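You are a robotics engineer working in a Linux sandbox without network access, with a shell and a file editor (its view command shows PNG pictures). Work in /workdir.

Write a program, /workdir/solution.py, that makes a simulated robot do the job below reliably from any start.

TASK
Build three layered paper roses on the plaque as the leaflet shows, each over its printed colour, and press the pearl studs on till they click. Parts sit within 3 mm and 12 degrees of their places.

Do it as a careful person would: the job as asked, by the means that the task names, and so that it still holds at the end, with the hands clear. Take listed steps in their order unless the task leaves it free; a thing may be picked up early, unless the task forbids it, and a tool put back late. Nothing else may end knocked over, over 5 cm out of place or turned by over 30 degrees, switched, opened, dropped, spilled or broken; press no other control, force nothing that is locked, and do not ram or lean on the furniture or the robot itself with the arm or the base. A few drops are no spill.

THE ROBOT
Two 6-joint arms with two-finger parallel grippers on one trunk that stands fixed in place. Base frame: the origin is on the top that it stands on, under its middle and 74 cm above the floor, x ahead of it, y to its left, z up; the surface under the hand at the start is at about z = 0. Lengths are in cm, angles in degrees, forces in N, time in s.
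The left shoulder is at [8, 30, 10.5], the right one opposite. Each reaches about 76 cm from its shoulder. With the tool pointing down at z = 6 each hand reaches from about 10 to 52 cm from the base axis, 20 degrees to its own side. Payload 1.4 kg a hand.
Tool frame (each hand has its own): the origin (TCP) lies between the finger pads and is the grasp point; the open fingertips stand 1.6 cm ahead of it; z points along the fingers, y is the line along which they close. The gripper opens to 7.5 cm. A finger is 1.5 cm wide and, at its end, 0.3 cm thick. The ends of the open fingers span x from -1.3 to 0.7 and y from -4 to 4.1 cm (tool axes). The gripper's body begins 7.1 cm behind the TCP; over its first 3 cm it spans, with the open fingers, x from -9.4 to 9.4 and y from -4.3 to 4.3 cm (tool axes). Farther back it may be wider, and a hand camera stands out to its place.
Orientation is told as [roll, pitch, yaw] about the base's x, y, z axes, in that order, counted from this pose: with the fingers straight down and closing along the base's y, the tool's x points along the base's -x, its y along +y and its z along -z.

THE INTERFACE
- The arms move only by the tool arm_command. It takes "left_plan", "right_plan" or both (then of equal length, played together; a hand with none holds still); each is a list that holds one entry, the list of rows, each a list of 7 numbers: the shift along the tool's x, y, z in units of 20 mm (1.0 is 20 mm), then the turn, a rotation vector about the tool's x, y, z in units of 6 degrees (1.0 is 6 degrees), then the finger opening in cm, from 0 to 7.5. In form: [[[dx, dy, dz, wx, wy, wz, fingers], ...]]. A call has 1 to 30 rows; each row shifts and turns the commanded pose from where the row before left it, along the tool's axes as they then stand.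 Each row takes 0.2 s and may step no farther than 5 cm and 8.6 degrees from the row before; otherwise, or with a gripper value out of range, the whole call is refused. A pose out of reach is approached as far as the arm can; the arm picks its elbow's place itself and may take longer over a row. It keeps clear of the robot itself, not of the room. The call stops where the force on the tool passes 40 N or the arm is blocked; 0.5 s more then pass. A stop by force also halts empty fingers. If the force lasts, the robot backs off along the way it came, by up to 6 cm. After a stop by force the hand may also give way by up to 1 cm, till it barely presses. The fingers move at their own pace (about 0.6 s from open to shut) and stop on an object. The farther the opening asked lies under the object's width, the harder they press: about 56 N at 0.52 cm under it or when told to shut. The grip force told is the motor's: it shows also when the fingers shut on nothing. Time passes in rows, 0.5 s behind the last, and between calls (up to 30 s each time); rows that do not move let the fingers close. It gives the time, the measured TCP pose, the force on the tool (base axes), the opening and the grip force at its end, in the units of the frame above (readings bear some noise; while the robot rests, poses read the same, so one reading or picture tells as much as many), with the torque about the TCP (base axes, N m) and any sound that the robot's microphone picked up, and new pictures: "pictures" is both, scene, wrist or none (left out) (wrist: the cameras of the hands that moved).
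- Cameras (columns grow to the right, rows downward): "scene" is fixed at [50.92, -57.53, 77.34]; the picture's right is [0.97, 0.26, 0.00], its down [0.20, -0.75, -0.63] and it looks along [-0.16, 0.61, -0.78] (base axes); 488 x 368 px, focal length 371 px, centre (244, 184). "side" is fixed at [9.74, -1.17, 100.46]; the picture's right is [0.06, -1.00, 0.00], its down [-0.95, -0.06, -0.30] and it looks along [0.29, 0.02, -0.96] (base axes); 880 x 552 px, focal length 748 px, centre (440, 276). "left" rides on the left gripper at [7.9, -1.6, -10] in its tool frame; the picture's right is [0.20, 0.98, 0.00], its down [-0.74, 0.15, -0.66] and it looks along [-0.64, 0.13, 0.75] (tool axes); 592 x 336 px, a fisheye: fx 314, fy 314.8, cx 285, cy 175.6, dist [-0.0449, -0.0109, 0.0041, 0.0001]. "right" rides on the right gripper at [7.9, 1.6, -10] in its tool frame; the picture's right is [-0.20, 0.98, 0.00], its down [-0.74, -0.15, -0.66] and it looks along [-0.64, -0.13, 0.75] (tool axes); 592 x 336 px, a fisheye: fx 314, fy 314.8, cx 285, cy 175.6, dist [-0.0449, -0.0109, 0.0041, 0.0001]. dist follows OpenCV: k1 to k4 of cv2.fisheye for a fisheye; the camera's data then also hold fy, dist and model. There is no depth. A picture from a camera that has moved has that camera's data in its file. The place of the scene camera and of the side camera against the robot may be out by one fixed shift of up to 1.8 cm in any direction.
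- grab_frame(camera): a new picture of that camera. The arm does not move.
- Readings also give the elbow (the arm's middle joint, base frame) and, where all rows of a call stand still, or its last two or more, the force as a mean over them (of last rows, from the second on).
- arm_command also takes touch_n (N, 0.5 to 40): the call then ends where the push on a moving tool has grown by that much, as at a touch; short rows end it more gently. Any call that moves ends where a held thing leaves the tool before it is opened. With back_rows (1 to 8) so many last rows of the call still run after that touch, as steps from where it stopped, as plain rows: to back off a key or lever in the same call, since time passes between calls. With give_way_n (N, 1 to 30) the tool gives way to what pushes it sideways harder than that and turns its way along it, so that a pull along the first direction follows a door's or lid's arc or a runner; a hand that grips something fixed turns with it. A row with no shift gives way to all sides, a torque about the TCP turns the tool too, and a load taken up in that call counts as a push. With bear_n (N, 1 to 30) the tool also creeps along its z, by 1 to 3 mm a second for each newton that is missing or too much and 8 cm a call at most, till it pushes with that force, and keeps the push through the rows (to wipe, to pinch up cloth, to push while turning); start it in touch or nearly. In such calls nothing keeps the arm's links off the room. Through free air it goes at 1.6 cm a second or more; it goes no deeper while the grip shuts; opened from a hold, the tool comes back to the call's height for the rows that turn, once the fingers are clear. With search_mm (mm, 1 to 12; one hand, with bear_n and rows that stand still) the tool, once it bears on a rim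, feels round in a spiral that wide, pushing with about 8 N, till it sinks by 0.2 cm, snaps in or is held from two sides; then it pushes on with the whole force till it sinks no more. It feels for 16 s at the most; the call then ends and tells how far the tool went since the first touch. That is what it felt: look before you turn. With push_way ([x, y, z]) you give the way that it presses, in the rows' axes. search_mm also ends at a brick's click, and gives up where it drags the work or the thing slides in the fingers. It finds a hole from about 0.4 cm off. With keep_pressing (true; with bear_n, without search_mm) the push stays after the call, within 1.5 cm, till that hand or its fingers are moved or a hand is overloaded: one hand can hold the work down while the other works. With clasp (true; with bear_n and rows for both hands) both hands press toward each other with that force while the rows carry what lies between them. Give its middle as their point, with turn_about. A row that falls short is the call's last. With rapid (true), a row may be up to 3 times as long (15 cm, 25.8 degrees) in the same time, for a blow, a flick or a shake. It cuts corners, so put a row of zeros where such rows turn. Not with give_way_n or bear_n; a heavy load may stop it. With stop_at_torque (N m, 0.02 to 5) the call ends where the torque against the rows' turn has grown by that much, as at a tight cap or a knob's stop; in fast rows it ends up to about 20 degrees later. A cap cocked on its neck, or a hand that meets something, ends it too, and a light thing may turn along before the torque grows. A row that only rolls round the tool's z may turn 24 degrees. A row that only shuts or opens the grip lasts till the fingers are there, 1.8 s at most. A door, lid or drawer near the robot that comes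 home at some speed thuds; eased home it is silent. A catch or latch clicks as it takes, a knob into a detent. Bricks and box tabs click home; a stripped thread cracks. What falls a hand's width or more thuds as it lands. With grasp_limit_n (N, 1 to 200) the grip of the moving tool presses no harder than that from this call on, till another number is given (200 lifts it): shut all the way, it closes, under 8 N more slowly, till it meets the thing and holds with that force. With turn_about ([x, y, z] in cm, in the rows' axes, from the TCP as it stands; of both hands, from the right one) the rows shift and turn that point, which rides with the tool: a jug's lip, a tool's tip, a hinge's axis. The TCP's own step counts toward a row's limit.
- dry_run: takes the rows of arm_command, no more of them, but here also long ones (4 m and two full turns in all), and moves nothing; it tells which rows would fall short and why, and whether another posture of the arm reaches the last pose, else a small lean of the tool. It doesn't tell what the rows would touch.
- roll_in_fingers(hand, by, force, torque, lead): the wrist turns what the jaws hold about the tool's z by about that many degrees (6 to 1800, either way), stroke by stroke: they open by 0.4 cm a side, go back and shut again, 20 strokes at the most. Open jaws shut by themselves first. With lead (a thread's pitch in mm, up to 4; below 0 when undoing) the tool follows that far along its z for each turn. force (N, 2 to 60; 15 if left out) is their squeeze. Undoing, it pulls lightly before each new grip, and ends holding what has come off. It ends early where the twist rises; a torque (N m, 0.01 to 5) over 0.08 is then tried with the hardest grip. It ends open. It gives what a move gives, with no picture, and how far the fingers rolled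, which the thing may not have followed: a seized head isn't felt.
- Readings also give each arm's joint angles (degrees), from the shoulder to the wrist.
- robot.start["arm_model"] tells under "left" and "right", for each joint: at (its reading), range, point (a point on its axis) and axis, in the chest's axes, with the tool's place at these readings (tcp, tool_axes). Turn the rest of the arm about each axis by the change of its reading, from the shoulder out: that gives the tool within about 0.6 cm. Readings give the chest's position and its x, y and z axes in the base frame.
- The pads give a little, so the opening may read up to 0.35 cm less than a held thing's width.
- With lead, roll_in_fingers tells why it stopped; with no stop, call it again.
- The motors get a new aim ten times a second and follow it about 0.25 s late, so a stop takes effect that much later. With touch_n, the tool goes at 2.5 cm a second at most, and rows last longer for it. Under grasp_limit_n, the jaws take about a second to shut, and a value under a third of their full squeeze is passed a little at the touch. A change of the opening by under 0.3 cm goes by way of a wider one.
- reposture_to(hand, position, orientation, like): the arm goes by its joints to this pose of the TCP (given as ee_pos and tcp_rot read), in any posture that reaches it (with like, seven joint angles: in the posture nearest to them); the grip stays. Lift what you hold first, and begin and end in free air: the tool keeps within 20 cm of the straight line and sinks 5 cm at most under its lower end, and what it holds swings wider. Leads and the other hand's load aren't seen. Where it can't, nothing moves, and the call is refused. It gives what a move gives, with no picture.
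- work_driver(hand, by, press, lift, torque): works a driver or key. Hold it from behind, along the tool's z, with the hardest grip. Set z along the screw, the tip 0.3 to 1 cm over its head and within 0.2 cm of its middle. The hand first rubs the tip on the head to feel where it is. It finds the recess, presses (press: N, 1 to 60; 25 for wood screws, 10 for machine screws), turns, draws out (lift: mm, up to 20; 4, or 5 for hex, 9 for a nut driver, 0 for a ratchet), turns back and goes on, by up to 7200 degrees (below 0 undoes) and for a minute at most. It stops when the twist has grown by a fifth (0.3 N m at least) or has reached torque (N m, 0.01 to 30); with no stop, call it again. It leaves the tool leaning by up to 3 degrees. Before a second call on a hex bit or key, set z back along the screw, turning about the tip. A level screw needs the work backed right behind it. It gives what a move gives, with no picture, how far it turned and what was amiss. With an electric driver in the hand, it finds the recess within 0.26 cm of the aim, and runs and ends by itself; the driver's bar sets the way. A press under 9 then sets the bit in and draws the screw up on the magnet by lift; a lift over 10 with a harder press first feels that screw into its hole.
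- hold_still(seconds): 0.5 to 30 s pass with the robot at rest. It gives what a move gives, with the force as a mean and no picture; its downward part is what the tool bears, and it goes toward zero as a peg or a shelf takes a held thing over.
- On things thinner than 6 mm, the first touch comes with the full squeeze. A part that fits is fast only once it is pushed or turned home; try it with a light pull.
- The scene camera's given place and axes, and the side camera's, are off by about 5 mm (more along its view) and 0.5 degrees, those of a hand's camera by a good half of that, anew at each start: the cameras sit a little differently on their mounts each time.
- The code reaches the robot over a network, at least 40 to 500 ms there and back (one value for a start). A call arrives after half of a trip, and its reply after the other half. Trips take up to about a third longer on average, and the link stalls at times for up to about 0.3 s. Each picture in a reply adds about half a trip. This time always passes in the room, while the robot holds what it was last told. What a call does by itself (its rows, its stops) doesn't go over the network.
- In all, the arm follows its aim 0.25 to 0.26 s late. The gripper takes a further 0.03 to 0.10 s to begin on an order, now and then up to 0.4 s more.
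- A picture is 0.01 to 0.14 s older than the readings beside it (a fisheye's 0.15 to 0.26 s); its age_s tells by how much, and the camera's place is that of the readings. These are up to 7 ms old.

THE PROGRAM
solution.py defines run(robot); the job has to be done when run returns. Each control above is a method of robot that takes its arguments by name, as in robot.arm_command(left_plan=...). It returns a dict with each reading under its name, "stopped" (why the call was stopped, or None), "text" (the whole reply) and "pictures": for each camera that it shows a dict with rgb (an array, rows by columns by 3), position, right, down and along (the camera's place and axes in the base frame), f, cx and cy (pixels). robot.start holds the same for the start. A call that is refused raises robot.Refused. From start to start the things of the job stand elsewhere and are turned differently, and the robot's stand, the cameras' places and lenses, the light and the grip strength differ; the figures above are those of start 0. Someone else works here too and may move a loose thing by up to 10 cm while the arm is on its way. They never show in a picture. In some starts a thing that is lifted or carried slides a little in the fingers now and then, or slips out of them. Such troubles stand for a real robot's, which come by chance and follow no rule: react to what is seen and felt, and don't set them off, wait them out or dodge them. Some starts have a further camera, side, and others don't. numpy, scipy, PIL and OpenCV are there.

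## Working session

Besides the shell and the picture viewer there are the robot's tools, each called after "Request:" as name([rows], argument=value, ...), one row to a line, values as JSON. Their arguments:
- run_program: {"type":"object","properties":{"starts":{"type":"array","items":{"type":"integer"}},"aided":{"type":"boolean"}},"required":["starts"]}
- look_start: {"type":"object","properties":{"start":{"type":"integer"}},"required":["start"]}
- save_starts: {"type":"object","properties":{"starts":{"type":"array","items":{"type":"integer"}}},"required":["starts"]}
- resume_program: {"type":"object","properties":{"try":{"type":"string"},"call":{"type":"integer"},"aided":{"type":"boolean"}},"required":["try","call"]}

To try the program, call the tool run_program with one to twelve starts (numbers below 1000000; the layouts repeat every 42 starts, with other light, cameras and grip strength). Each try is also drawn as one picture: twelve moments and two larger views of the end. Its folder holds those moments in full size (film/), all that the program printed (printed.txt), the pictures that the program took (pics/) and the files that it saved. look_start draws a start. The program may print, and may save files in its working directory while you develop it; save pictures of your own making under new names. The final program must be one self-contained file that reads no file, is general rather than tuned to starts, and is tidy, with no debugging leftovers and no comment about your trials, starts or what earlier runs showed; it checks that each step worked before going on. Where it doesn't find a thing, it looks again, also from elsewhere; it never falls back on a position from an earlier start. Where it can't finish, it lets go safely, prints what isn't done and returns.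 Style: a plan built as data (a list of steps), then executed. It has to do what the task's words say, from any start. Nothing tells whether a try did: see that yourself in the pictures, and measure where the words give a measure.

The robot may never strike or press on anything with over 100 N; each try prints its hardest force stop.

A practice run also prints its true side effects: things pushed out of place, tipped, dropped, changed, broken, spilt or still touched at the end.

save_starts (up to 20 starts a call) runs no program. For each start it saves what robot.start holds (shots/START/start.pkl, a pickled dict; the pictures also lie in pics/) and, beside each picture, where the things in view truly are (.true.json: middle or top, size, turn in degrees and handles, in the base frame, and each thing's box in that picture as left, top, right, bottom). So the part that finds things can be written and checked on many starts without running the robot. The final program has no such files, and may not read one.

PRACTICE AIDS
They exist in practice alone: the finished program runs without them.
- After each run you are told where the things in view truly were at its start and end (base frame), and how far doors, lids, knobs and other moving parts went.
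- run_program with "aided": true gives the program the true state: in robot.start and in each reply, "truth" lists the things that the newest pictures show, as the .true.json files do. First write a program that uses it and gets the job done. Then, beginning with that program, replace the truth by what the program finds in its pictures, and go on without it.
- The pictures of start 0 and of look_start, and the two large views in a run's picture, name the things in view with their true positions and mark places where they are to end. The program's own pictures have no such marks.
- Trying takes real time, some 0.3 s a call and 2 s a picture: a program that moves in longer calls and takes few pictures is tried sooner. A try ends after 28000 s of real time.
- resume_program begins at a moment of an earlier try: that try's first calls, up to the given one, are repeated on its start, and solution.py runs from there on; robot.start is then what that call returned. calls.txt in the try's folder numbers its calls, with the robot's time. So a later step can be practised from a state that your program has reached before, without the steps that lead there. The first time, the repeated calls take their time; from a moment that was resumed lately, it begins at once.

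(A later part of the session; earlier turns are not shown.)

Request:
run_program(starts=[40,41,53,56,58,59,64,65,66,67,68,69], aided=false)

```text
start 40: the program ran to its end; ended at 1640 s after 1237 calls; force stops 0; side effects: none; picture: runs/034_start40/film.png
truly, at the start (base frame, cm): rose plaque middle [35.0, 16.9, 2.0], turned -90.0 degrees; paper leaf pair middle [48.1, 35.9, 0.8], turned 73.0 degrees; large pink petal layer middle [43.8, 52.4, 1.0], turned -12.0 degrees; medium pink petal layer middle [47.8, -27.2, 0.8], turned -101.0 degrees; small pink petal layer middle [45.7, 13.8, 0.6], turned 167.0 degrees; paper leaf pair middle [27.5, 35.4, 0.8], turned 119.0 degrees; large yellow petal layer middle [12.7, 43.9, 0.8], turned 121.0 degrees; medium yellow petal layer middle [45.5, -7.5, 1.2], turned 61.0 degrees; small yellow petal layer middle [50.0, 4.7, 0.6], turned -119.0 degrees; paper leaf pair middle [21.3, 18.7, 0.4], turned -89.0 degrees; large purple petal layer middle [28.9, 47.9, 1.2], turned 22.0 degrees; medium purple petal layer middle [25.1, -6.7, 1.2], turned 90.0 degrees; small purple petal layer middle [25.7, -14.3, 1.0], turned 176.0 degrees; pearl stud middle [49.7, 21.1, 0.7], turned -109.0 degrees; pearl stud middle [45.7, 19.5, 0.7], turned -160.0 degrees; pearl stud middle [22.4, 9.2, 0.7], turned -57.0 degrees
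truly, at the end (base frame, cm): rose plaque middle [35.0, 16.9, 2.0], turned -90.0 degrees; paper leaf pair middle [34.6, 9.1, 2.0], turned 36.0 degrees; large pink petal layer middle [34.5, 24.7, 2.9], turned 91.0 degrees; medium pink petal layer middle [34.5, 24.7, 3.3], turned 55.0 degrees; small pink petal layer middle [34.5, 24.7, 3.6], turned 162.0 degrees; paper leaf pair middle [34.5, 24.7, 2.0], turned 145.0 degrees; large yellow petal layer middle [36.7, 16.9, 2.9], turned 91.0 degrees; medium yellow petal layer middle [36.7, 16.9, 3.3], turned -162.0 degrees; small yellow petal layer middle [36.8, 16.9, 3.6], turned 21.0 degrees; paper leaf pair middle [36.7, 16.9, 2.0], turned -79.0 degrees; large purple petal layer middle [34.6, 9.1, 2.9], turned -126.0 degrees; medium purple petal layer middle [34.6, 9.1, 3.3], turned 54.0 degrees; small purple petal layer middle [34.6, 9.1, 3.6], turned -53.0 degrees; pearl stud middle [34.5, 24.7, 4.2], turned -41.0 degrees; pearl stud middle [34.6, 9.1, 4.2], turned -161.0 degrees; pearl stud middle [36.8, 16.9, 4.2], turned -57.0 degrees
pink leaf: it isn't under the hand; trying again
pink stud: it has shifted in the fingers; trying again
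yellow stud: the right arm has no way there; trying again
cpu 117 pics 271

start 41: the program ran to its end; ended at 1632 s after 1119 calls; force stops 0; side effects: none; picture: runs/034_start41/film.png
truly, at the start (base frame, cm): rose plaque middle [35.8, 5.5, 2.0], turned -90.0 degrees; paper leaf pair middle [37.8, 35.7, 0.8], turned -124.0 degrees; large pink petal layer middle [49.5, 18.7, 0.8], turned 64.0 degrees; medium pink petal layer middle [48.2, -31.3, 0.9], turned 117.0 degrees; small pink petal layer middle [46.8, -7.3, 0.6], turned 23.0 degrees; paper leaf pair middle [47.9, 3.4, 0.4], turned 36.0 degrees; large yellow petal layer middle [54.6, 33.1, 1.0], turned -87.0 degrees; medium yellow petal layer middle [12.6, -15.9, 0.8], turned -37.0 degrees; small yellow petal layer middle [62.8, -23.3, 0.6], turned 106.0 degrees; paper leaf pair middle [21.6, 13.5, 0.4], turned 130.0 degrees; large purple petal layer middle [20.4, 30.5, 0.9], turned 80.0 degrees; medium purple petal layer middle [33.2, -18.6, 1.2], turned -101.0 degrees; small purple petal layer middle [31.3, -32.9, 0.6], turned -74.0 degrees; pearl stud middle [51.6, 12.0, 0.7], turned 160.0 degrees; pearl stud middle [48.0, -2.7, 0.7], turned 148.0 degrees; pearl stud middle [22.9, -5.7, 0.7], turned -6.0 degrees
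truly, at the end (base frame, cm): rose plaque middle [35.8, 5.5, 2.0], turned -90.0 degrees; paper leaf pair middle [37.5, 5.5, 2.0], turned 99.0 degrees; large pink petal layer middle [35.4, 13.3, 2.9], turned 89.0 degrees; medium pink petal layer middle [35.4, 13.3, 3.3], turned -18.0 degrees; small pink petal layer middle [35.4, 13.3, 3.6], turned 19.0 degrees; paper leaf pair middle [35.4, 13.3, 2.0], turned 145.0 degrees; large yellow petal layer middle [37.6, 5.5, 2.9], turned -54.0 degrees; medium yellow petal layer middle [37.6, 5.5, 3.3], turned -91.0 degrees; small yellow petal layer middle [37.6, 5.5, 3.6], turned 162.0 degrees; paper leaf pair middle [35.4, -2.3, 2.0], turned 35.0 degrees; large purple petal layer middle [35.4, -2.3, 2.9], turned 18.0 degrees; medium purple petal layer middle [35.4, -2.3, 3.3], turned -18.0 degrees; small purple petal layer middle [35.4, -2.4, 3.6], turned -53.0 degrees; pearl stud middle [37.6, 5.5, 4.2], turned 36.0 degrees; pearl stud middle [35.4, -2.3, 4.2], turned 60.0 degrees; pearl stud middle [35.4, 13.3, 4.2], turned 22.0 degrees
yellow stud: it has shifted in the fingers; trying again
purple stud: it has shifted in the fingers; trying again
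cpu 106 pics 249

start 53: the program ran to its end; ended at 2606 s after 1441 calls; force stops 0; side effects: none; picture: runs/034_start53/film.png
truly, at the start (base frame, cm): rose plaque middle [33.2, -2.4, 2.0], turned -179.0 degrees; paper leaf pair middle [32.4, 20.8, 0.8], turned -11.0 degrees; large pink petal layer middle [29.8, 27.5, 1.2], turned 83.0 degrees; medium pink petal layer middle [23.4, -24.6, 1.2], turned -85.0 degrees; small pink petal layer middle [31.2, -16.1, 0.6], turned -93.0 degrees; paper leaf pair middle [27.1, 7.3, 0.4], turned -4.0 degrees; large yellow petal layer middle [15.5, 17.4, 0.8], turned 33.0 degrees; medium yellow petal layer middle [18.7, -13.5, 0.8], turned 156.0 degrees; small yellow petal layer middle [38.5, -17.8, 0.6], turned -140.0 degrees; paper leaf pair middle [39.9, 13.6, 0.8], turned 8.0 degrees; large purple petal layer middle [43.1, 32.6, 0.9], turned 1.0 degrees; medium purple petal layer middle [44.0, -38.2, 1.2], turned -40.0 degrees; small purple petal layer middle [45.7, -17.8, 0.6], turned 51.0 degrees; pearl stud middle [33.8, -40.6, 1.1], turned -94.0 degrees; pearl stud middle [49.5, 2.3, 0.7], turned 111.0 degrees; pearl stud middle [29.9, -27.4, 1.1], turned 135.0 degrees
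truly, at the end (base frame, cm): rose plaque middle [33.2, -2.4, 2.0], turned -179.0 degrees; paper leaf pair middle [41.0, -1.8, 2.0], turned 57.0 degrees; large pink petal layer middle [41.0, -1.8, 2.9], turned -143.0 degrees; medium pink petal layer middle [41.0, -1.8, 3.3], turned 37.0 degrees; small pink petal layer middle [41.0, -1.8, 3.6], turned -144.0 degrees; paper leaf pair middle [33.3, -4.2, 2.0], turned 12.0 degrees; large yellow petal layer middle [33.2, -4.2, 2.9], turned -71.0 degrees; medium yellow petal layer middle [33.3, -4.2, 3.3], turned 37.0 degrees; small yellow petal layer middle [33.2, -4.2, 3.6], turned 143.0 degrees; paper leaf pair middle [25.4, -2.1, 2.0], turned -54.0 degrees; large purple petal layer middle [25.4, -2.1, 2.9], turned -143.0 degrees; medium purple petal layer middle [25.4, -2.1, 3.3], turned 37.0 degrees; small purple petal layer middle [25.4, -2.1, 3.6], turned 145.0 degrees; pearl stud middle [34.3, -53.1, 0.7], turned 151.0 degrees; pearl stud middle [39.6, -19.7, 0.7], turned -124.0 degrees; pearl stud middle [41.0, -1.8, 4.2], turned -109.0 degrees
purple leaf: it isn't under the hand; trying again
pink stud: it has shifted in the fingers; trying again
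yellow stud: no hand gets to it; trying again
yellow stud: no hand gets to it; trying again
yellow stud: it slipped out of the fingers; trying again
Not done: mount stud yellow: it takes too long
Not done: secure stud yellow: it isn't on its pin
purple stud: it slipped out of the fingers; trying again
DEV TIME GUARD
cpu 189 pics 337

start 56: the program ran to its end; ended at 1503 s after 1243 calls; force stops 0; side effects: none; picture: runs/034_start56/film.png
truly, at the start (base frame, cm): rose plaque middle [35.8, -14.5, 2.0], turned -90.0 degrees; paper leaf pair middle [48.1, -5.3, 0.4], turned 103.0 degrees; large pink petal layer middle [45.7, 6.5, 1.2], turned 13.0 degrees; medium pink petal layer middle [40.7, -39.0, 1.2], turned -94.0 degrees; small pink petal layer middle [43.5, -56.4, 0.6], turned 151.0 degrees; paper leaf pair middle [48.7, 16.4, 0.8], turned -11.0 degrees; large yellow petal layer middle [16.2, 7.3, 0.8], turned 163.0 degrees; medium yellow petal layer middle [47.3, -18.3, 0.8], turned 147.0 degrees; small yellow petal layer middle [10.6, -42.5, 0.6], turned -96.0 degrees; paper leaf pair middle [29.2, 5.0, 0.8], turned 149.0 degrees; large purple petal layer middle [39.6, 15.7, 1.2], turned -160.0 degrees; medium purple petal layer middle [30.4, -57.5, 0.8], turned 41.0 degrees; small purple petal layer middle [46.8, -29.2, 0.7], turned 129.0 degrees; pearl stud middle [46.5, -13.1, 0.7], turned 91.0 degrees; pearl stud middle [25.4, -9.9, 0.7], turned 156.0 degrees; pearl stud middle [24.7, -22.7, 0.7], turned 160.0 degrees
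truly, at the end (base frame, cm): rose plaque middle [35.8, -14.5, 2.0], turned -90.0 degrees; paper leaf pair middle [35.4, -22.3, 2.0], turned -145.0 degrees; large pink petal layer middle [35.4, -6.7, 2.9], turned 162.0 degrees; medium pink petal layer middle [35.4, -6.7, 3.3], turned -18.0 degrees; small pink petal layer middle [35.4, -6.7, 3.6], turned 162.0 degrees; paper leaf pair middle [35.4, -6.7, 2.0], turned -35.0 degrees; large yellow petal layer middle [37.6, -14.5, 2.9], turned 90.0 degrees; medium yellow petal layer middle [37.6, -14.5, 3.3], turned 126.0 degrees; small yellow petal layer middle [37.6, -14.5, 3.6], turned -54.0 degrees; paper leaf pair middle [37.6, -14.5, 2.0], turned -79.0 degrees; large purple petal layer middle [35.4, -22.3, 2.9], turned 90.0 degrees; medium purple petal layer middle [35.4, -22.3, 3.3], turned 126.0 degrees; small purple petal layer middle [35.4, -22.3, 3.6], turned 18.0 degrees; pearl stud middle [35.4, -22.3, 4.2], turned 51.0 degrees; pearl stud middle [35.4, -6.7, 4.2], turned 139.0 degrees; pearl stud middle [37.6, -14.5, 4.2], turned 37.0 degrees
cpu 121 pics 284

start 58: the program ran to its end; ended at 1563 s after 987 calls; force stops 0; side effects: none; picture: runs/034_start58/film.png
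truly, at the start (base frame, cm): rose plaque middle [36.8, 1.6, 2.0], turned 34.0 degrees; paper leaf pair middle [32.3, 20.7, 0.8], turned 64.0 degrees; large pink petal layer middle [37.8, 29.6, 1.2], turned -90.0 degrees; medium pink petal layer middle [62.8, -29.3, 0.8], turned 134.0 degrees; small pink petal layer middle [43.2, -26.4, 1.0], turned 15.0 degrees; paper leaf pair middle [9.5, 8.4, 0.4], turned 102.0 degrees; large yellow petal layer middle [49.3, 28.8, 1.2], turned -157.0 degrees; medium yellow petal layer middle [13.0, -22.1, 0.8], turned -158.0 degrees; small yellow petal layer middle [39.0, -40.6, 0.6], turned 141.0 degrees; paper leaf pair middle [44.5, 19.8, 0.8], turned -80.0 degrees; large purple petal layer middle [18.3, 35.4, 0.8], turned -127.0 degrees; medium purple petal layer middle [39.6, -32.7, 1.2], turned -17.0 degrees; small purple petal layer middle [46.7, -14.0, 0.7], turned -178.0 degrees; pearl stud middle [29.7, -27.4, 1.1], turned 105.0 degrees; pearl stud middle [18.2, -39.4, 0.7], turned -70.0 degrees; pearl stud middle [30.9, -13.4, 0.7], turned -134.0 degrees
truly, at the end (base frame, cm): rose plaque middle [31.4, 2.1, 2.0], turned 34.0 degrees; paper leaf pair middle [38.1, 6.2, 2.0], turned -20.0 degrees; large pink petal layer middle [25.1, -2.6, 2.9], turned -148.0 degrees; medium pink petal layer middle [25.1, -2.6, 3.3], turned 104.0 degrees; small pink petal layer middle [25.1, -2.6, 3.6], turned 69.0 degrees; paper leaf pair middle [30.4, 3.7, 2.0], turned -136.0 degrees; large yellow petal layer middle [30.4, 3.7, 2.9], turned 141.0 degrees; medium yellow petal layer middle [30.4, 3.6, 3.3], turned 106.0 degrees; small yellow petal layer middle [30.4, 3.7, 3.6], turned 142.0 degrees; paper leaf pair middle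 [25.2, -2.6, 2.0], turned -92.0 degrees; large purple petal layer middle [38.1, 6.2, 2.9], turned -74.0 degrees; medium purple petal layer middle [38.1, 6.2, 3.3], turned -110.0 degrees; small purple petal layer middle [38.1, 6.2, 3.6], turned -147.0 degrees; pearl stud middle [25.2, -2.5, 4.2], turned 169.0 degrees; pearl stud middle [38.1, 6.1, 4.2], turned -25.0 degrees; pearl stud middle [30.4, 3.6, 4.2], turned -150.0 degrees
pink medium: it isn't under the hand; trying again
cpu 127 pics 232

start 59: the program ran to its end; ended at 1173 s after 959 calls; force stops 0; side effects: none; picture: runs/034_start59/film.png
truly, at the start (base frame, cm): rose plaque middle [35.8, 5.5, 2.0], turned -90.0 degrees; paper leaf pair middle [36.6, 27.3, 0.8], turned -8.0 degrees; large pink petal layer middle [17.9, 32.2, 0.8], turned -162.0 degrees; medium pink petal layer middle [28.6, -36.0, 0.8], turned 115.0 degrees; small pink petal layer middle [21.8, 4.9, 0.6], turned -115.0 degrees; paper leaf pair middle [14.9, 18.4, 0.4], turned 61.0 degrees; large yellow petal layer middle [60.7, 33.7, 0.8], turned -5.0 degrees; medium yellow petal layer middle [43.5, -12.6, 1.2], turned -176.0 degrees; small yellow petal layer middle [45.2, -26.7, 1.0], turned 2.0 degrees; paper leaf pair middle [47.5, 14.6, 0.4], turned 6.0 degrees; large purple petal layer middle [28.4, 34.6, 1.2], turned -50.0 degrees; medium purple petal layer middle [37.3, -20.5, 1.2], turned -33.0 degrees; small purple petal layer middle [22.8, 15.5, 0.6], turned 113.0 degrees; pearl stud middle [50.0, 8.0, 0.7], turned -91.0 degrees; pearl stud middle [28.0, -17.7, 1.1], turned -98.0 degrees; pearl stud middle [16.0, -7.0, 0.7], turned -94.0 degrees
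truly, at the end (base frame, cm): rose plaque middle [35.8, 5.5, 2.0], turned -90.0 degrees; paper leaf pair middle [35.4, 13.3, 2.0], turned -35.0 degrees; large pink petal layer middle [35.4, 13.3, 2.9], turned -125.0 degrees; medium pink petal layer middle [35.4, 13.3, 3.3], turned -162.0 degrees; small pink petal layer middle [35.4, 13.3, 3.6], turned -126.0 degrees; paper leaf pair middle [35.4, -2.3, 2.0], turned 35.0 degrees; large yellow petal layer middle [37.6, 5.5, 2.9], turned -53.0 degrees; medium yellow petal layer middle [37.6, 5.5, 3.3], turned -162.0 degrees; small yellow petal layer middle [37.6, 5.5, 3.6], turned 18.0 degrees; paper leaf pair middle [37.6, 5.5, 2.0], turned -80.0 degrees; large purple petal layer middle [35.4, -2.3, 2.9], turned 162.0 degrees; medium purple petal layer middle [35.4, -2.3, 3.3], turned -90.0 degrees; small purple petal layer middle [35.4, -2.3, 3.6], turned 17.0 degrees; pearl stud middle [35.4, 13.3, 4.2], turned 162.0 degrees; pearl stud middle [35.4, -2.3, 4.2], turned -157.0 degrees; pearl stud middle [37.6, 5.5, 4.2], turned -54.0 degrees
cpu 85 pics 228

start 64: the program ran to its end; ended at 1741 s after 1279 calls; force stops 0; side effects: none; picture: runs/034_start64/film.png
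truly, at the start (base frame, cm): rose plaque middle [35.8, -4.5, 2.0], turned -90.0 degrees; paper leaf pair middle [39.6, 20.2, 0.8], turned -164.0 degrees; large pink petal layer middle [12.6, 10.5, 0.8], turned 117.0 degrees; medium pink petal layer middle [37.3, -25.9, 1.2], turned 30.0 degrees; small pink petal layer middle [50.6, -17.3, 0.6], turned -153.0 degrees; paper leaf pair middle [47.4, -9.6, 0.4], turned 153.0 degrees; large yellow petal layer middle [40.0, 28.1, 1.3], turned -18.0 degrees; medium yellow petal layer middle [24.9, -16.2, 0.8], turned 14.0 degrees; small yellow petal layer middle [15.9, -9.8, 0.6], turned 175.0 degrees; paper leaf pair middle [17.8, -2.3, 0.4], turned 15.0 degrees; large purple petal layer middle [26.4, 28.2, 1.3], turned -5.0 degrees; medium purple petal layer middle [30.1, -31.9, 1.2], turned -85.0 degrees; small purple petal layer middle [47.5, -43.3, 0.6], turned -170.0 degrees; pearl stud middle [18.2, -40.8, 0.7], turned 141.0 degrees; pearl stud middle [51.6, -32.8, 1.1], turned 115.0 degrees; pearl stud middle [12.7, -20.9, 0.7], turned 87.0 degrees
truly, at the end (base frame, cm): rose plaque middle [35.8, -4.5, 2.0], turned -90.0 degrees; paper leaf pair middle [35.4, 3.3, 2.0], turned 144.0 degrees; large pink petal layer middle [35.4, 3.3, 2.9], turned 18.0 degrees; medium pink petal layer middle [35.5, 3.3, 3.3], turned -18.0 degrees; small pink petal layer middle [35.4, 3.3, 3.6], turned 90.0 degrees; paper leaf pair middle [35.4, -12.3, 2.0], turned -146.0 degrees; large yellow petal layer middle [37.6, -4.5, 2.9], turned 89.0 degrees; medium yellow petal layer middle [37.6, -4.5, 3.3], turned 55.0 degrees; small yellow petal layer middle [37.6, -4.5, 3.6], turned 162.0 degrees; paper leaf pair middle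 [37.6, -4.5, 2.0], turned 100.0 degrees; large purple petal layer middle [35.4, -12.3, 2.9], turned -126.0 degrees; medium purple petal layer middle [35.4, -12.3, 3.3], turned -18.0 degrees; small purple petal layer middle [35.4, -12.3, 3.6], turned -125.0 degrees; pearl stud middle [35.4, -12.3, 4.2], turned 84.0 degrees; pearl stud middle [37.6, -4.5, 4.2], turned 153.0 degrees; pearl stud middle [35.4, 3.3, 4.2], turned -143.0 degrees
purple stud: the left arm has no way there; trying again
purple stud: the fingers don't get down to it; trying again
cpu 122 pics 270

start 65: the program ran to its end; ended at 2175 s after 1723 calls; force stops 0; side effects: none; picture: runs/034_start65/film.png
truly, at the start (base frame, cm): rose plaque middle [31.2, 6.4, 2.0], turned -91.0 degrees; paper leaf pair middle [42.8, 8.6, 0.4], turned -132.0 degrees; large pink petal layer middle [12.9, 13.3, 0.8], turned 119.0 degrees; medium pink petal layer middle [10.5, -1.8, 0.8], turned -23.0 degrees; small pink petal layer middle [43.7, -27.7, 1.1], turned -109.0 degrees; paper leaf pair middle [41.3, 43.3, 0.4], turned 33.0 degrees; large yellow petal layer middle [44.7, 24.3, 1.2], turned 79.0 degrees; medium yellow petal layer middle [16.0, -11.4, 0.9], turned 34.0 degrees; small yellow petal layer middle [53.1, -19.7, 0.6], turned -118.0 degrees; paper leaf pair middle [30.6, 26.7, 0.8], turned 156.0 degrees; large purple petal layer middle [39.4, 32.2, 1.2], turned -101.0 degrees; medium purple petal layer middle [36.2, -35.1, 0.8], turned 86.0 degrees; small purple petal layer middle [18.8, 0.7, 0.6], turned -136.0 degrees; pearl stud middle [35.8, -15.0, 1.1], turned -147.0 degrees; pearl stud middle [21.4, 15.0, 0.7], turned -80.0 degrees; pearl stud middle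 [51.6, -26.4, 0.7], turned 2.0 degrees
truly, at the end (base frame, cm): rose plaque middle [31.2, 6.4, 2.0], turned -91.0 degrees; paper leaf pair middle [30.7, -1.4, 2.0], turned 35.0 degrees; large pink petal layer middle [30.8, 14.2, 2.9], turned 90.0 degrees; medium pink petal layer middle [30.9, 14.2, 3.3], turned -18.0 degrees; small pink petal layer middle [30.9, 14.3, 3.6], turned 89.0 degrees; paper leaf pair middle [30.9, 14.2, 2.0], turned -36.0 degrees; large yellow petal layer middle [33.0, 6.4, 2.9], turned -55.0 degrees; medium yellow petal layer middle [33.0, 6.4, 3.3], turned -19.0 degrees; small yellow petal layer middle [33.0, 6.4, 3.6], turned 90.0 degrees; paper leaf pair middle [33.0, 6.4, 2.0], turned 99.0 degrees; large purple petal layer middle [30.7, -1.4, 2.9], turned -126.0 degrees; medium purple petal layer middle [30.7, -1.4, 3.3], turned 125.0 degrees; small purple petal layer middle [30.7, -1.4, 3.6], turned 161.0 degrees; pearl stud middle [30.9, 14.2, 4.2], turned -76.0 degrees; pearl stud middle [30.7, -1.4, 4.2], turned -48.0 degrees; pearl stud middle [33.0, 6.4, 4.2], turned -3.0 degrees
pink large: it isn't under the hand; trying again
yellow stud: it has shifted in the fingers; trying again
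yellow stud: it isn't under the hand; trying again
yellow stud: it isn't under the hand; trying again
purple stud: it has shifted in the fingers; trying again
cpu 204 pics 358

start 66: the program ran to its end; ended at 2135 s after 1766 calls; force stops 0; side effects: none; picture: runs/034_start66/film.png
truly, at the start (base frame, cm): rose plaque middle [30.8, -11.0, 2.0], turned 179.0 degrees; paper leaf pair middle [21.5, 6.0, 0.4], turned -95.0 degrees; large pink petal layer middle [32.6, 4.5, 0.8], turned 143.0 degrees; medium pink petal layer middle [49.1, -11.3, 0.8], turned -18.0 degrees; small pink petal layer middle [16.1, -41.1, 0.6], turned -145.0 degrees; paper leaf pair middle [49.2, 9.6, 0.4], turned -19.0 degrees; large yellow petal layer middle [62.1, 24.8, 0.8], turned -52.0 degrees; medium yellow petal layer middle [37.6, -45.8, 0.8], turned 2.0 degrees; small yellow petal layer middle [57.5, -30.0, 0.6], turned 27.0 degrees; paper leaf pair middle [28.5, 20.2, 0.8], turned -150.0 degrees; large purple petal layer middle [11.9, 6.3, 0.8], turned 149.0 degrees; medium purple petal layer middle [31.2, -35.9, 1.2], turned 70.0 degrees; small purple petal layer middle [32.9, -25.8, 1.0], turned -2.0 degrees; pearl stud middle [48.9, -36.3, 1.1], turned 55.0 degrees; pearl stud middle [50.4, -16.9, 0.7], turned 133.0 degrees; pearl stud middle [47.3, -5.8, 0.7], turned -97.0 degrees
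truly, at the end (base frame, cm): rose plaque middle [30.8, -11.0, 2.0], turned 179.0 degrees; paper leaf pair middle [38.6, -10.8, 2.0], turned -126.0 degrees; large pink petal layer middle [38.6, -10.8, 2.9], turned 143.0 degrees; medium pink petal layer middle [38.6, -10.8, 3.3], turned -110.0 degrees; small pink petal layer middle [38.6, -10.8, 3.6], turned -146.0 degrees; paper leaf pair middle [23.0, -10.4, 2.0], turned -71.0 degrees; large yellow petal layer middle [30.7, -12.8, 2.9], turned 71.0 degrees; medium yellow petal layer middle [30.7, -12.8, 3.3], turned 34.0 degrees; small yellow petal layer middle [30.8, -12.8, 3.6], turned -1.0 degrees; paper leaf pair middle [30.7, -12.8, 2.0], turned 9.0 degrees; large purple petal layer middle [23.0, -10.4, 2.9], turned 69.0 degrees; medium purple petal layer middle [23.0, -10.4, 3.3], turned 177.0 degrees; small purple petal layer middle [23.0, -10.3, 3.6], turned 60.0 degrees; pearl stud middle [38.6, -10.8, 4.2], turned 83.0 degrees; pearl stud middle [50.4, -16.9, 0.7], turned 133.0 degrees; pearl stud middle [23.0, -10.4, 4.2], turned 122.0 degrees
yellow stud: the plaque isn't where it was; trying again
yellow stud: the plaque isn't where it was; trying again
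yellow stud: the plaque isn't where it was; trying again
yellow stud: it has shifted in the fingers; trying again
yellow stud: the plaque isn't where it was; trying again
yellow stud: the plaque isn't where it was; trying again
yellow stud: the plaque isn't where it was; trying again
yellow stud: the plaque isn't where it was; trying again
yellow stud: the plaque isn't where it was; trying again
yellow stud: the plaque isn't where it was; trying again
yellow stud: the plaque isn't where it was; trying again
yellow stud: the plaque isn't where it was; trying again
yellow stud: it has shifted in the fingers; trying again
yellow stud: the plaque isn't where it was; trying again
yellow stud: the plaque isn't where it was; trying again
yellow stud: the plaque isn't where it was; trying again
Not done: mount stud yellow: it didn't get on its pin
Not done: secure stud yellow: it isn't on its pin
purple stud: it has shifted in the fingers; trying again
purple stud: it has shifted in the fingers; trying again
cpu 169 pics 392

start 67: the program ran to its end; ended at 1266 s after 871 calls; force stops 0; side effects: none; picture: runs/034_start67/film.png
truly, at the start (base frame, cm): rose plaque middle [35.2, -13.4, 2.0], turned -91.0 degrees; paper leaf pair middle [48.7, -10.3, 0.4], turned 51.0 degrees; large pink petal layer middle [47.5, 12.6, 1.2], turned -146.0 degrees; medium pink petal layer middle [20.1, -20.7, 0.8], turned 52.0 degrees; small pink petal layer middle [46.8, -28.9, 0.6], turned 30.0 degrees; paper leaf pair middle [18.8, -10.3, 0.4], turned -156.0 degrees; large yellow petal layer middle [54.0, 22.0, 0.9], turned 101.0 degrees; medium yellow petal layer middle [38.2, -45.1, 1.2], turned -61.0 degrees; small yellow petal layer middle [58.3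, -49.7, 0.6], turned -175.0 degrees; paper leaf pair middle [30.2, 5.5, 0.8], turned 129.0 degrees; large purple petal layer middle [12.9, 14.1, 0.8], turned 120.0 degrees; medium purple petal layer middle [49.9, -36.9, 1.2], turned -110.0 degrees; small purple petal layer middle [24.9, -38.6, 1.0], turned -100.0 degrees; pearl stud middle [38.3, -53.5, 0.7], turned -67.0 degrees; pearl stud middle [26.6, -55.4, 0.7], turned 55.0 degrees; pearl stud middle [20.1, -56.3, 0.7], turned -73.0 degrees
truly, at the end (base frame, cm): rose plaque middle [35.1, -13.4, 2.0], turned -91.0 degrees; paper leaf pair middle [34.7, -21.2, 2.0], turned 34.0 degrees; large pink petal layer middle [34.9, -5.5, 2.9], turned 161.0 degrees; medium pink petal layer middle [34.9, -5.6, 3.3], turned 126.0 degrees; small pink petal layer middle [34.9, -5.6, 3.6], turned 17.0 degrees; paper leaf pair middle [34.8, -5.6, 2.0], turned 144.0 degrees; large yellow petal layer middle [36.9, -13.4, 2.9], turned -60.0 degrees; medium yellow petal layer middle [36.9, -13.4, 3.3], turned -19.0 degrees; small yellow petal layer middle [37.0, -13.4, 3.6], turned -56.0 degrees; paper leaf pair middle [36.9, -13.4, 2.0], turned 100.0 degrees; large purple petal layer middle [34.6, -21.2, 2.9], turned 89.0 degrees; medium purple petal layer middle [34.6, -21.2, 3.3], turned -91.0 degrees; small purple petal layer middle [34.6, -21.2, 3.6], turned -54.0 degrees; pearl stud middle [34.9, -5.6, 4.2], turned 13.0 degrees; pearl stud middle [36.9, -13.4, 4.2], turned 124.0 degrees; pearl stud middle [34.6, -21.2, 4.2], turned 6.0 degrees
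cpu 75 pics 210

start 68: the program ran to its end; ended at 2472 s after 1819 calls; force stops 0; side effects: none; picture: runs/034_start68/film.png
truly, at the start (base frame, cm): rose plaque middle [36.7, -6.0, 2.0], turned -90.0 degrees; paper leaf pair middle [18.4, 21.9, 0.4], turned 68.0 degrees; large pink petal layer middle [38.3, 22.6, 1.2], turned 12.0 degrees; medium pink petal layer middle [49.7, -10.1, 0.8], turned 113.0 degrees; small pink petal layer middle [47.5, 2.0, 0.6], turned -119.0 degrees; paper leaf pair middle [43.3, 15.3, 0.8], turned -21.0 degrees; large yellow petal layer middle [54.8, 21.6, 1.0], turned -70.0 degrees; medium yellow petal layer middle [25.0, -37.0, 1.2], turned 82.0 degrees; small yellow petal layer middle [15.7, -27.4, 0.6], turned 155.0 degrees; paper leaf pair middle [25.7, 32.7, 0.4], turned -29.0 degrees; large purple petal layer middle [17.4, 3.8, 0.8], turned -106.0 degrees; medium purple petal layer middle [46.5, -33.4, 1.2], turned -133.0 degrees; small purple petal layer middle [19.9, -17.6, 0.6], turned -87.0 degrees; pearl stud middle [23.9, 1.7, 0.7], turned 174.0 degrees; pearl stud middle [33.4, -24.6, 1.1], turned -8.0 degrees; pearl stud middle [25.0, -2.6, 0.7], turned -32.0 degrees
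truly, at the end (base frame, cm): rose plaque middle [34.7, -3.7, 2.0], turned -90.0 degrees; paper leaf pair middle [36.5, -3.7, 2.0], turned -80.0 degrees; large pink petal layer middle [34.4, 4.1, 2.9], turned -50.0 degrees; medium pink petal layer middle [34.4, 4.1, 3.3], turned -14.0 degrees; small pink petal layer middle [34.4, 4.1, 3.6], turned 93.0 degrees; paper leaf pair middle [34.4, 4.1, 2.0], turned -33.0 degrees; large yellow petal layer middle [36.5, -3.8, 2.9], turned -125.0 degrees; medium yellow petal layer middle [36.5, -3.7, 3.3], turned 126.0 degrees; small yellow petal layer middle [36.5, -3.7, 3.6], turned -125.0 degrees; paper leaf pair middle [34.3, -11.5, 2.0], turned -145.0 degrees; large purple petal layer middle [34.3, -11.5, 2.9], turned -125.0 degrees; medium purple petal layer middle [34.3, -11.6, 3.3], turned -90.0 degrees; small purple petal layer middle [34.3, -11.5, 3.6], turned -54.0 degrees; pearl stud middle [34.3, -11.5, 4.2], turned -94.0 degrees; pearl stud middle [34.3, 4.1, 4.2], turned -38.0 degrees; pearl stud middle [19.8, -5.0, 0.7], turned 163.0 degrees
yellow medium: the plaque isn't where it was; trying again
yellow stud: the right arm has no way there; trying again
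yellow stud: the right arm has no way there; trying again
yellow stud: it slipped out of the fingers; trying again
yellow stud: the right arm has no way there; trying again
yellow stud: it isn't under the hand; trying again
yellow stud: it isn't under the hand; trying again
Not done: mount stud yellow: it takes too long
Not done: secure stud yellow: it isn't on its pin
cpu 245 pics 358

start 69: the program ran to its end; ended at 1527 s after 1027 calls; force stops 0; side effects: none; picture: runs/034_start69/film.png
truly, at the start (base frame, cm): rose plaque middle [35.8, 5.5, 2.0], turned -90.0 degrees; paper leaf pair middle [44.6, 25.0, 0.8], turned 86.0 degrees; large pink petal layer middle [59.7, 35.5, 0.8], turned -1.0 degrees; medium pink petal layer middle [45.0, -34.8, 0.8], turned -30.0 degrees; small pink petal layer middle [23.8, -0.6, 0.6], turned -11.0 degrees; paper leaf pair middle [47.9, 2.6, 0.4], turned -95.0 degrees; large yellow petal layer middle [31.1, 37.9, 1.2], turned -141.0 degrees; medium yellow petal layer middle [19.8, 8.4, 0.8], turned -162.0 degrees; small yellow petal layer middle [51.0, -14.5, 1.1], turned 89.0 degrees; paper leaf pair middle [40.3, 27.9, 0.8], turned 97.0 degrees; large purple petal layer middle [29.0, 24.5, 1.2], turned 108.0 degrees; medium purple petal layer middle [32.5, -14.7, 1.2], turned 55.0 degrees; small purple petal layer middle [8.5, -14.6, 0.6], turned -40.0 degrees; pearl stud middle [14.6, 11.4, 0.7], turned 116.0 degrees; pearl stud middle [19.3, -1.9, 0.7], turned -104.0 degrees; pearl stud middle [46.9, -27.8, 1.1], turned -76.0 degrees
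truly, at the end (base frame, cm): rose plaque middle [35.8, 5.5, 2.0], turned -90.0 degrees; paper leaf pair middle [37.6, 5.5, 2.0], turned 100.0 degrees; large pink petal layer middle [35.4, 13.3, 2.9], turned -54.0 degrees; medium pink petal layer middle [35.4, 13.3, 3.3], turned 126.0 degrees; small pink petal layer middle [35.4, 13.3, 3.6], turned 16.0 degrees; paper leaf pair middle [35.4, -2.3, 2.0], turned -145.0 degrees; large yellow petal layer middle [37.6, 5.5, 2.9], turned 90.0 degrees; medium yellow petal layer middle [37.6, 5.5, 3.3], turned -163.0 degrees; small yellow petal layer middle [37.6, 5.5, 3.6], turned -126.0 degrees; paper leaf pair middle [35.4, 13.3, 2.0], turned 145.0 degrees; large purple petal layer middle [35.4, -2.3, 2.9], turned -126.0 degrees; medium purple petal layer middle [35.4, -2.3, 3.3], turned 54.0 degrees; small purple petal layer middle [35.4, -2.3, 3.6], turned 19.0 degrees; pearl stud middle [35.4, 13.3, 4.2], turned 125.0 degrees; pearl stud middle [37.6, 5.5, 4.2], turned -58.0 degrees; pearl stud middle [35.4, -2.3, 4.2], turned -117.0 degrees
yellow small: the hand can't bring it to the pin as it holds it; trying again
cpu 103 pics 231
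```

```bash
cd /workdir && for s in 40 41 56 59 64 65 67 69 58; do echo "== $s: examine $(grep -c EXAMINE runs/034_start$s/trace.txt) search $(grep -c ' search ' runs/034_start$s/trace.txt) first stud $(grep -m1 'MOUNT stud' runs/034_start$s/trace.txt | cut -d' ' -f1) end $(tail -1 runs/034_start$s/trace.txt | cut -d' ' -f1)"; done; sed -n '/MOUNT stud pink/,$p' runs/034_start53/trace.txt | grep -v " rim \|  down" | cut -c1-150 | head -130
```

```text
== 40: examine 4 search 4 first stud #724 end #1234
== 41: examine 0 search 0 first stud #829 end #1116
== 56: examine 7 search 5 first stud #749 end #1240
== 59: examine 0 search 0 first stud #736 end #955
== 64: examine 6 search 5 first stud #743 end #1276
== 65: examine 11 search 11 first stud #784 end #1720
== 67: examine 0 search 0 first stud #720 end #868
== 69: examine 0 search 0 first stud #809 end #1024
== 58: examine 0 search 0 first stud #809 end #984
#703 MOUNT stud pink
#704   choose right cost 0.4 tilt -0 spin 2 direct 1 1.4 [ 31.45 -30.60   0.41]  lean 0
#709   choose right cost 0.4 tilt -0 spin 2 direct 1 1.4 [ 31.52 -30.62   0.41]  lean 0
#717     held [ 0.07 -0.02  2.31] lean 0 z 0.48 0.92 1.25
#719     held [ 0.07 -0.02  2.31] lean 0 z 6.51 0.92 1.25
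#723     held [ 0.22 -0.05  2.15] lean 4 z 6.67 0.52 1.25
#723   !! sight_pin it has shifted in the fingers
#727     held [ 0.18  0.01  2.13] lean 1 z 6.28 0.96 1.25
#733   set down [ 37.83 -16.03  -0.00] tool lean 2 part lean 1 [23.00 27.00 79.00 73.00  2.00 -3.00] None
#734   choose right cost 0.4 tilt 0 spin -3 direct 1 1.4 [ 37.83 -16.03  -0.00]  lean 0
#739   choose right cost 4.9 tilt -20 spin 3 direct 0 1.4 [49.44  2.08 -0.07]  lean 0
#744   choose right cost 5.3 tilt -20 spin 3 direct 0 1.4 [ 49.51   2.54   0.02]  lean 0
#752     held [ 0.29  0.04  2.72] lean 1 z -0.81 0.58 1.27
#754     held [ 0.29  0.04  2.72] lean 3 z 6.11 0.37 1.25
#758     held [ 0.29  0.04  2.72] lean 1 z 5.87 0.24 1.25
#767   set down [ 38.54 -15.77   0.00] tool lean 22 part lean 4 [ 24.00   6.00 105.00  43.00   1.00  -4.00] None
#768   choose right cost 0.4 tilt 0 spin -3 direct 1 1.4 [ 38.54 -15.77   0.00]  lean 0
#773   choose right cost 0.4 tilt -0 spin -3 direct 1 1.4 [ 39.15 -15.37   0.00]  lean 0
#780     held [-0.03  0.01  2.45] lean 0 z 0.02 0.87 1.22
#782     held [-0.03  0.01  2.45] lean 0 z 6.15 0.88 1.21
#786     held [-0.05  0.04  2.44] lean 3 z 6.39 0.73 1.22
#786       tip [ 0.93 -2.60 -2.42] sd [ 0.03  0.02  0.03] true [ 0.00  0.00 -0.65] [-7.1, -7.4, -2.1]
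#789   over [ 45  43  56  77   1  66]
#790     held [-0.05  0.04  2.44] lean 1 z 4.92 0.83 1.22
#790       tip [ 0.19 -0.01 -0.87] sd [ 0.01  0.01  0.02] true [ 0.00  0.00 -0.65] [3.4, 4.0, 2.1]
#795     held [-0.05  0.04  2.44] lean 1 z 4.76 0.92 1.22
#795       tip [-0.05 -0.14 -0.81] sd [ 0.01  0.01  0.02] true [ 0.00  0.00 -0.65] [0.8, 0.0, 2.2]
#800     held [-0.05  0.04  2.44] lean 1 z 3.67 1.0 1.22
#800       tip [-0.00  0.05  0.25] sd [ 0.01  0.01  0.02] true [ 0.00  0.00 -0.65] [-6.4, -6.3, -1.5]
#803     held [-0.05  0.04  2.44] lean 1 z 3.58 0.96 1.22
#803       tip [-0.02  0.02  0.32] sd [ 0.01  0.01  0.02] true [ 0.00  0.00 -0.65] [-3.3, -2.3, 0.5]
#808   =>  0 None
#808 SECURE stud pink
#812   =>  0 None
#823       arm_command ['heard: snap']
#826   pressed [-0.2, 0.1, -3.5]
#830   =>  0 None
#830 MOUNT stud yellow
#830   search stud pearl [ 36.61 -43.44   0.40]
#846     clues ['0.99', '0.97', '0.98', '0.99']
#846   EXAMINE stud pearl [ 36.61 -43.44   0.40] -> (array([ 36.53, -43.24,   1.11]), 0, True, False) None
#846   search stud pearl [ 36.53 -43.24   0.40]
#862     clues ['0.99', '0.97', '0.98', '0.99']
#862   EXAMINE stud pearl [ 36.53 -43.24   0.40] -> (array([ 36.48, -43.13,   1.11]), 0, True, False) None
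#862   search stud pearl [ 36.48 -43.13   0.40]
#878     clues ['0.99', '0.97', '0.98', '0.99']
#878   EXAMINE stud pearl [ 36.48 -43.13   0.40] -> (array([ 36.39, -43.18,   1.11]), 0, True, False) None
#878   search stud pearl [ 36.39 -43.18   0.40]
#894     clues ['0.99', '0.97', '0.99', '0.99']
#894   EXAMINE stud pearl [ 36.39 -43.18   0.40] -> (array([ 36.43, -43.16,   1.11]), 0, True, False) None
#894   search stud pearl [ 36.43 -43.16   0.40]
#910     clues ['0.99', '0.97', '0.98', '0.99']
#910   EXAMINE stud pearl [ 36.43 -43.16   0.40] -> (array([ 36.38, -43.17,   1.11]), 0, True, False) None
#910   search stud pearl [ 36.38 -43.17   0.40]
#926     clues ['0.99', '0.98', '0.99', '0.99']
#926   EXAMINE stud pearl [ 36.38 -43.17   0.40] -> (array([ 36.49, -43.10,   1.11]), 0, True, False) None
#926   search stud pearl [ 36.49 -43.10   0.40]
#942     clues ['0.99', '0.97', '0.99', '0.99']
#942   EXAMINE stud pearl [ 36.49 -43.10   0.40] -> (array([ 36.37, -43.20,   1.11]), 0, True, False) None
#942   search stud pearl [ 36.37 -43.20   0.40]
#958     clues ['0.99', '0.97', '0.98', '0.98']
#958   EXAMINE stud pearl [ 36.37 -43.20   0.40] -> (array([ 36.42, -43.16,   1.11]), 0, True, False) None
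#958   search stud pearl [ 36.42 -43.16   0.40]
#974     clues ['0.99', '0.96', '0.98', '0.98']
#974   EXAMINE stud pearl [ 36.42 -43.16   0.40] -> (array([ 36.46, -43.17,   1.11]), 0, True, False) None
#974   search stud pearl [ 36.46 -43.17   0.40]
#990     clues ['0.99', '0.97', '0.99', '0.98']
#990   EXAMINE stud pearl [ 36.46 -43.17   0.40] -> (array([ 36.40, -43.15,   1.11]), 0, True, False) None
#990   search stud pearl [ 36.40 -43.15   0.40]
#1006     clues ['0.99', '0.97', '0.99', '0.99']
#1006   EXAMINE stud pearl [ 36.40 -43.15   0.40] -> (array([ 36.45, -43.13,   1.11]), 0, True, False) None
#1006   search stud pearl [ 36.45 -43.13   0.40]
#1022     clues ['0.99', '0.97', '0.99', '0.99']
#1022   EXAMINE stud pearl [ 36.45 -43.13   0.40] -> (array([ 36.40, -43.17,   1.11]), 0, True, False) None
#1022   search stud pearl [ 36.40 -43.17   0.40]
#1038     clues ['0.99', '0.97', '0.99', '0.99']
#1038   EXAMINE stud pearl [ 36.40 -43.17   0.40] -> (array([ 36.53, -43.15,   1.11]), 0, True, False) None
#1038   search stud pearl [ 36.53 -43.15   0.40]
#1054     clues ['0.99', '0.97', '0.98', '0.99']
#1054   EXAMINE stud pearl [ 36.53 -43.15   0.40] -> (array([ 36.40, -43.14,   1.11]), 0, True, False) None
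#1054   search stud pearl [ 36.40 -43.14   0.40]
#1070     clues ['0.99', '0.97', '0.98', '0.98']
#1070   EXAMINE stud pearl [ 36.40 -43.14   0.40] -> (array([ 36.38, -43.17,   1.11]), 0, True, False) None
#1070   search stud pearl [ 36.38 -43.17   0.40]
#1086     clues ['0.99', '0.98', '0.98', '0.99']
#1086   EXAMINE stud pearl [ 36.38 -43.17   0.40] -> (array([ 36.49, -43.11,   1.11]), 0, True, False) None
#1086   search stud pearl [ 36.49 -43.11   0.40]
#1102     clues ['0.99', '0.97', '0.99', '0.99']
#1102   EXAMINE stud pearl [ 36.49 -43.11   0.40] -> (array([ 36.46, -43.13,   1.11]), 0, True, False) None
#1102   search stud pearl [ 36.46 -43.13   0.40]
#1118     clues ['0.99', '0.96', '0.98', '0.99']
#1118   EXAMINE stud pearl [ 36.46 -43.13   0.40] -> (array([ 36.41, -43.14,   1.11]), 0, True, False) None
#1118   search stud pearl [ 36.41 -43.14   0.40]
#1134     clues ['0.99', '0.96', '0.99', '0.98']
#1134   EXAMINE stud pearl [ 36.41 -43.14   0.40] -> (array([ 36.42, -43.18,   1.11]), 0, True, False) None
#1134   search stud pearl [ 36.42 -43.18   0.40]
#1150     clues ['0.99', '0.97', '0.99', '0.99']
#1150   EXAMINE stud pearl [ 36.42 -43.18   0.40] -> (array([ 36.41, -43.16,   1.11]), 0, True, False) None
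#1150   search stud pearl [ 36.41 -43.16   0.40]
#1166     clues ['0.99', '0.97', '0.98', '0.99']
#1166   EXAMINE stud pearl [ 36.41 -43.16   0.40] -> (array([ 36.33, -43.15,   1.11]), 0, True, False) None
#1166   search stud pearl [ 36.33 -43.15   0.40]
#1182     clues ['0.99', '0.96', '0.98', '0.99']
#1182   EXAMINE stud pearl [ 36.33 -43.15   0.40] -> (array([ 36.40, -43.19,   1.11]), 0, True, False) None
#1182   search stud pearl [ 36.40 -43.19   0.40]
#1198     clues ['0.99', '0.97', '0.98', '0.98']
#1198   EXAMINE stud pearl [ 36.40 -43.19   0.40] -> (array([ 36.44, -43.16,   1.11]), 0, True, False) None
#1198   search stud pearl [ 36.44 -43.16   0.40]
#1214     clues ['0.99', '0.97', '0.98', '0.99']
#1214   EXAMINE stud pearl [ 36.44 -43.16   0.40] -> (array([ 36.40, -43.21,   1.11]), 0, True, False) None
#1214   search stud pearl [ 36.40 -43.21   0.40]
#1230     clues ['0.99', '0.97', '0.98', '0.98']
#1230   EXAMINE stud pearl [ 36.40 -43.21   0.40] -> (array([ 36.40, -43.16,   1.11]), 0, True, False) None
#1230   search stud pearl [ 36.40 -43.16   0.40]
#1246     clues ['0.99', '0.97', '0.99', '0.98']
#1246   EXAMINE stud pearl [ 36.40 -43.16   0.40] -> (array([ 36.45, -43.23,   1.11]), 0, True, False) None
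#1247   choose right cost 22.0 tilt -28 spin 26 direct 0 1.5 [ 36.45 -43.23   0.40]  lean 0
#1251     follow 0.95 False [ 36.65 -43.23   1.11]
#1252   choose right cost 20.4 tilt -20 spin 25 direct 0 1.5 [ 36.65 -43.23   0.40]  lean 0
#1254     follow 0.94 False [ 36.55 -43.13   1.11]
#1262     held [ 0.28 -0.01  2.10] lean 0 z 0.38 0.96 1.74
#1263   !! watch_load it slipped out of the fingers
#1263   !! gather_clues it takes too long
#1263 SECURE stud yellow
#1263   !! secure it isn't on its pin
#1263 MOUNT stud purple
#1263   search stud pearl [33.33 -2.36  1.60]
#1279     clues ['0.98', '0.95', '0.96', '0.97']
#1279   EXAMINE stud pearl [ 37.83 -16.03  -0.00] -> (array([ 36.61, -16.62,   0.71]), 172, True, False) None
#1280   choose right cost 56.5 tilt -36 spin -51 direct 0 1.5 [ 36.52 -16.63   1.41]  lean 172
```

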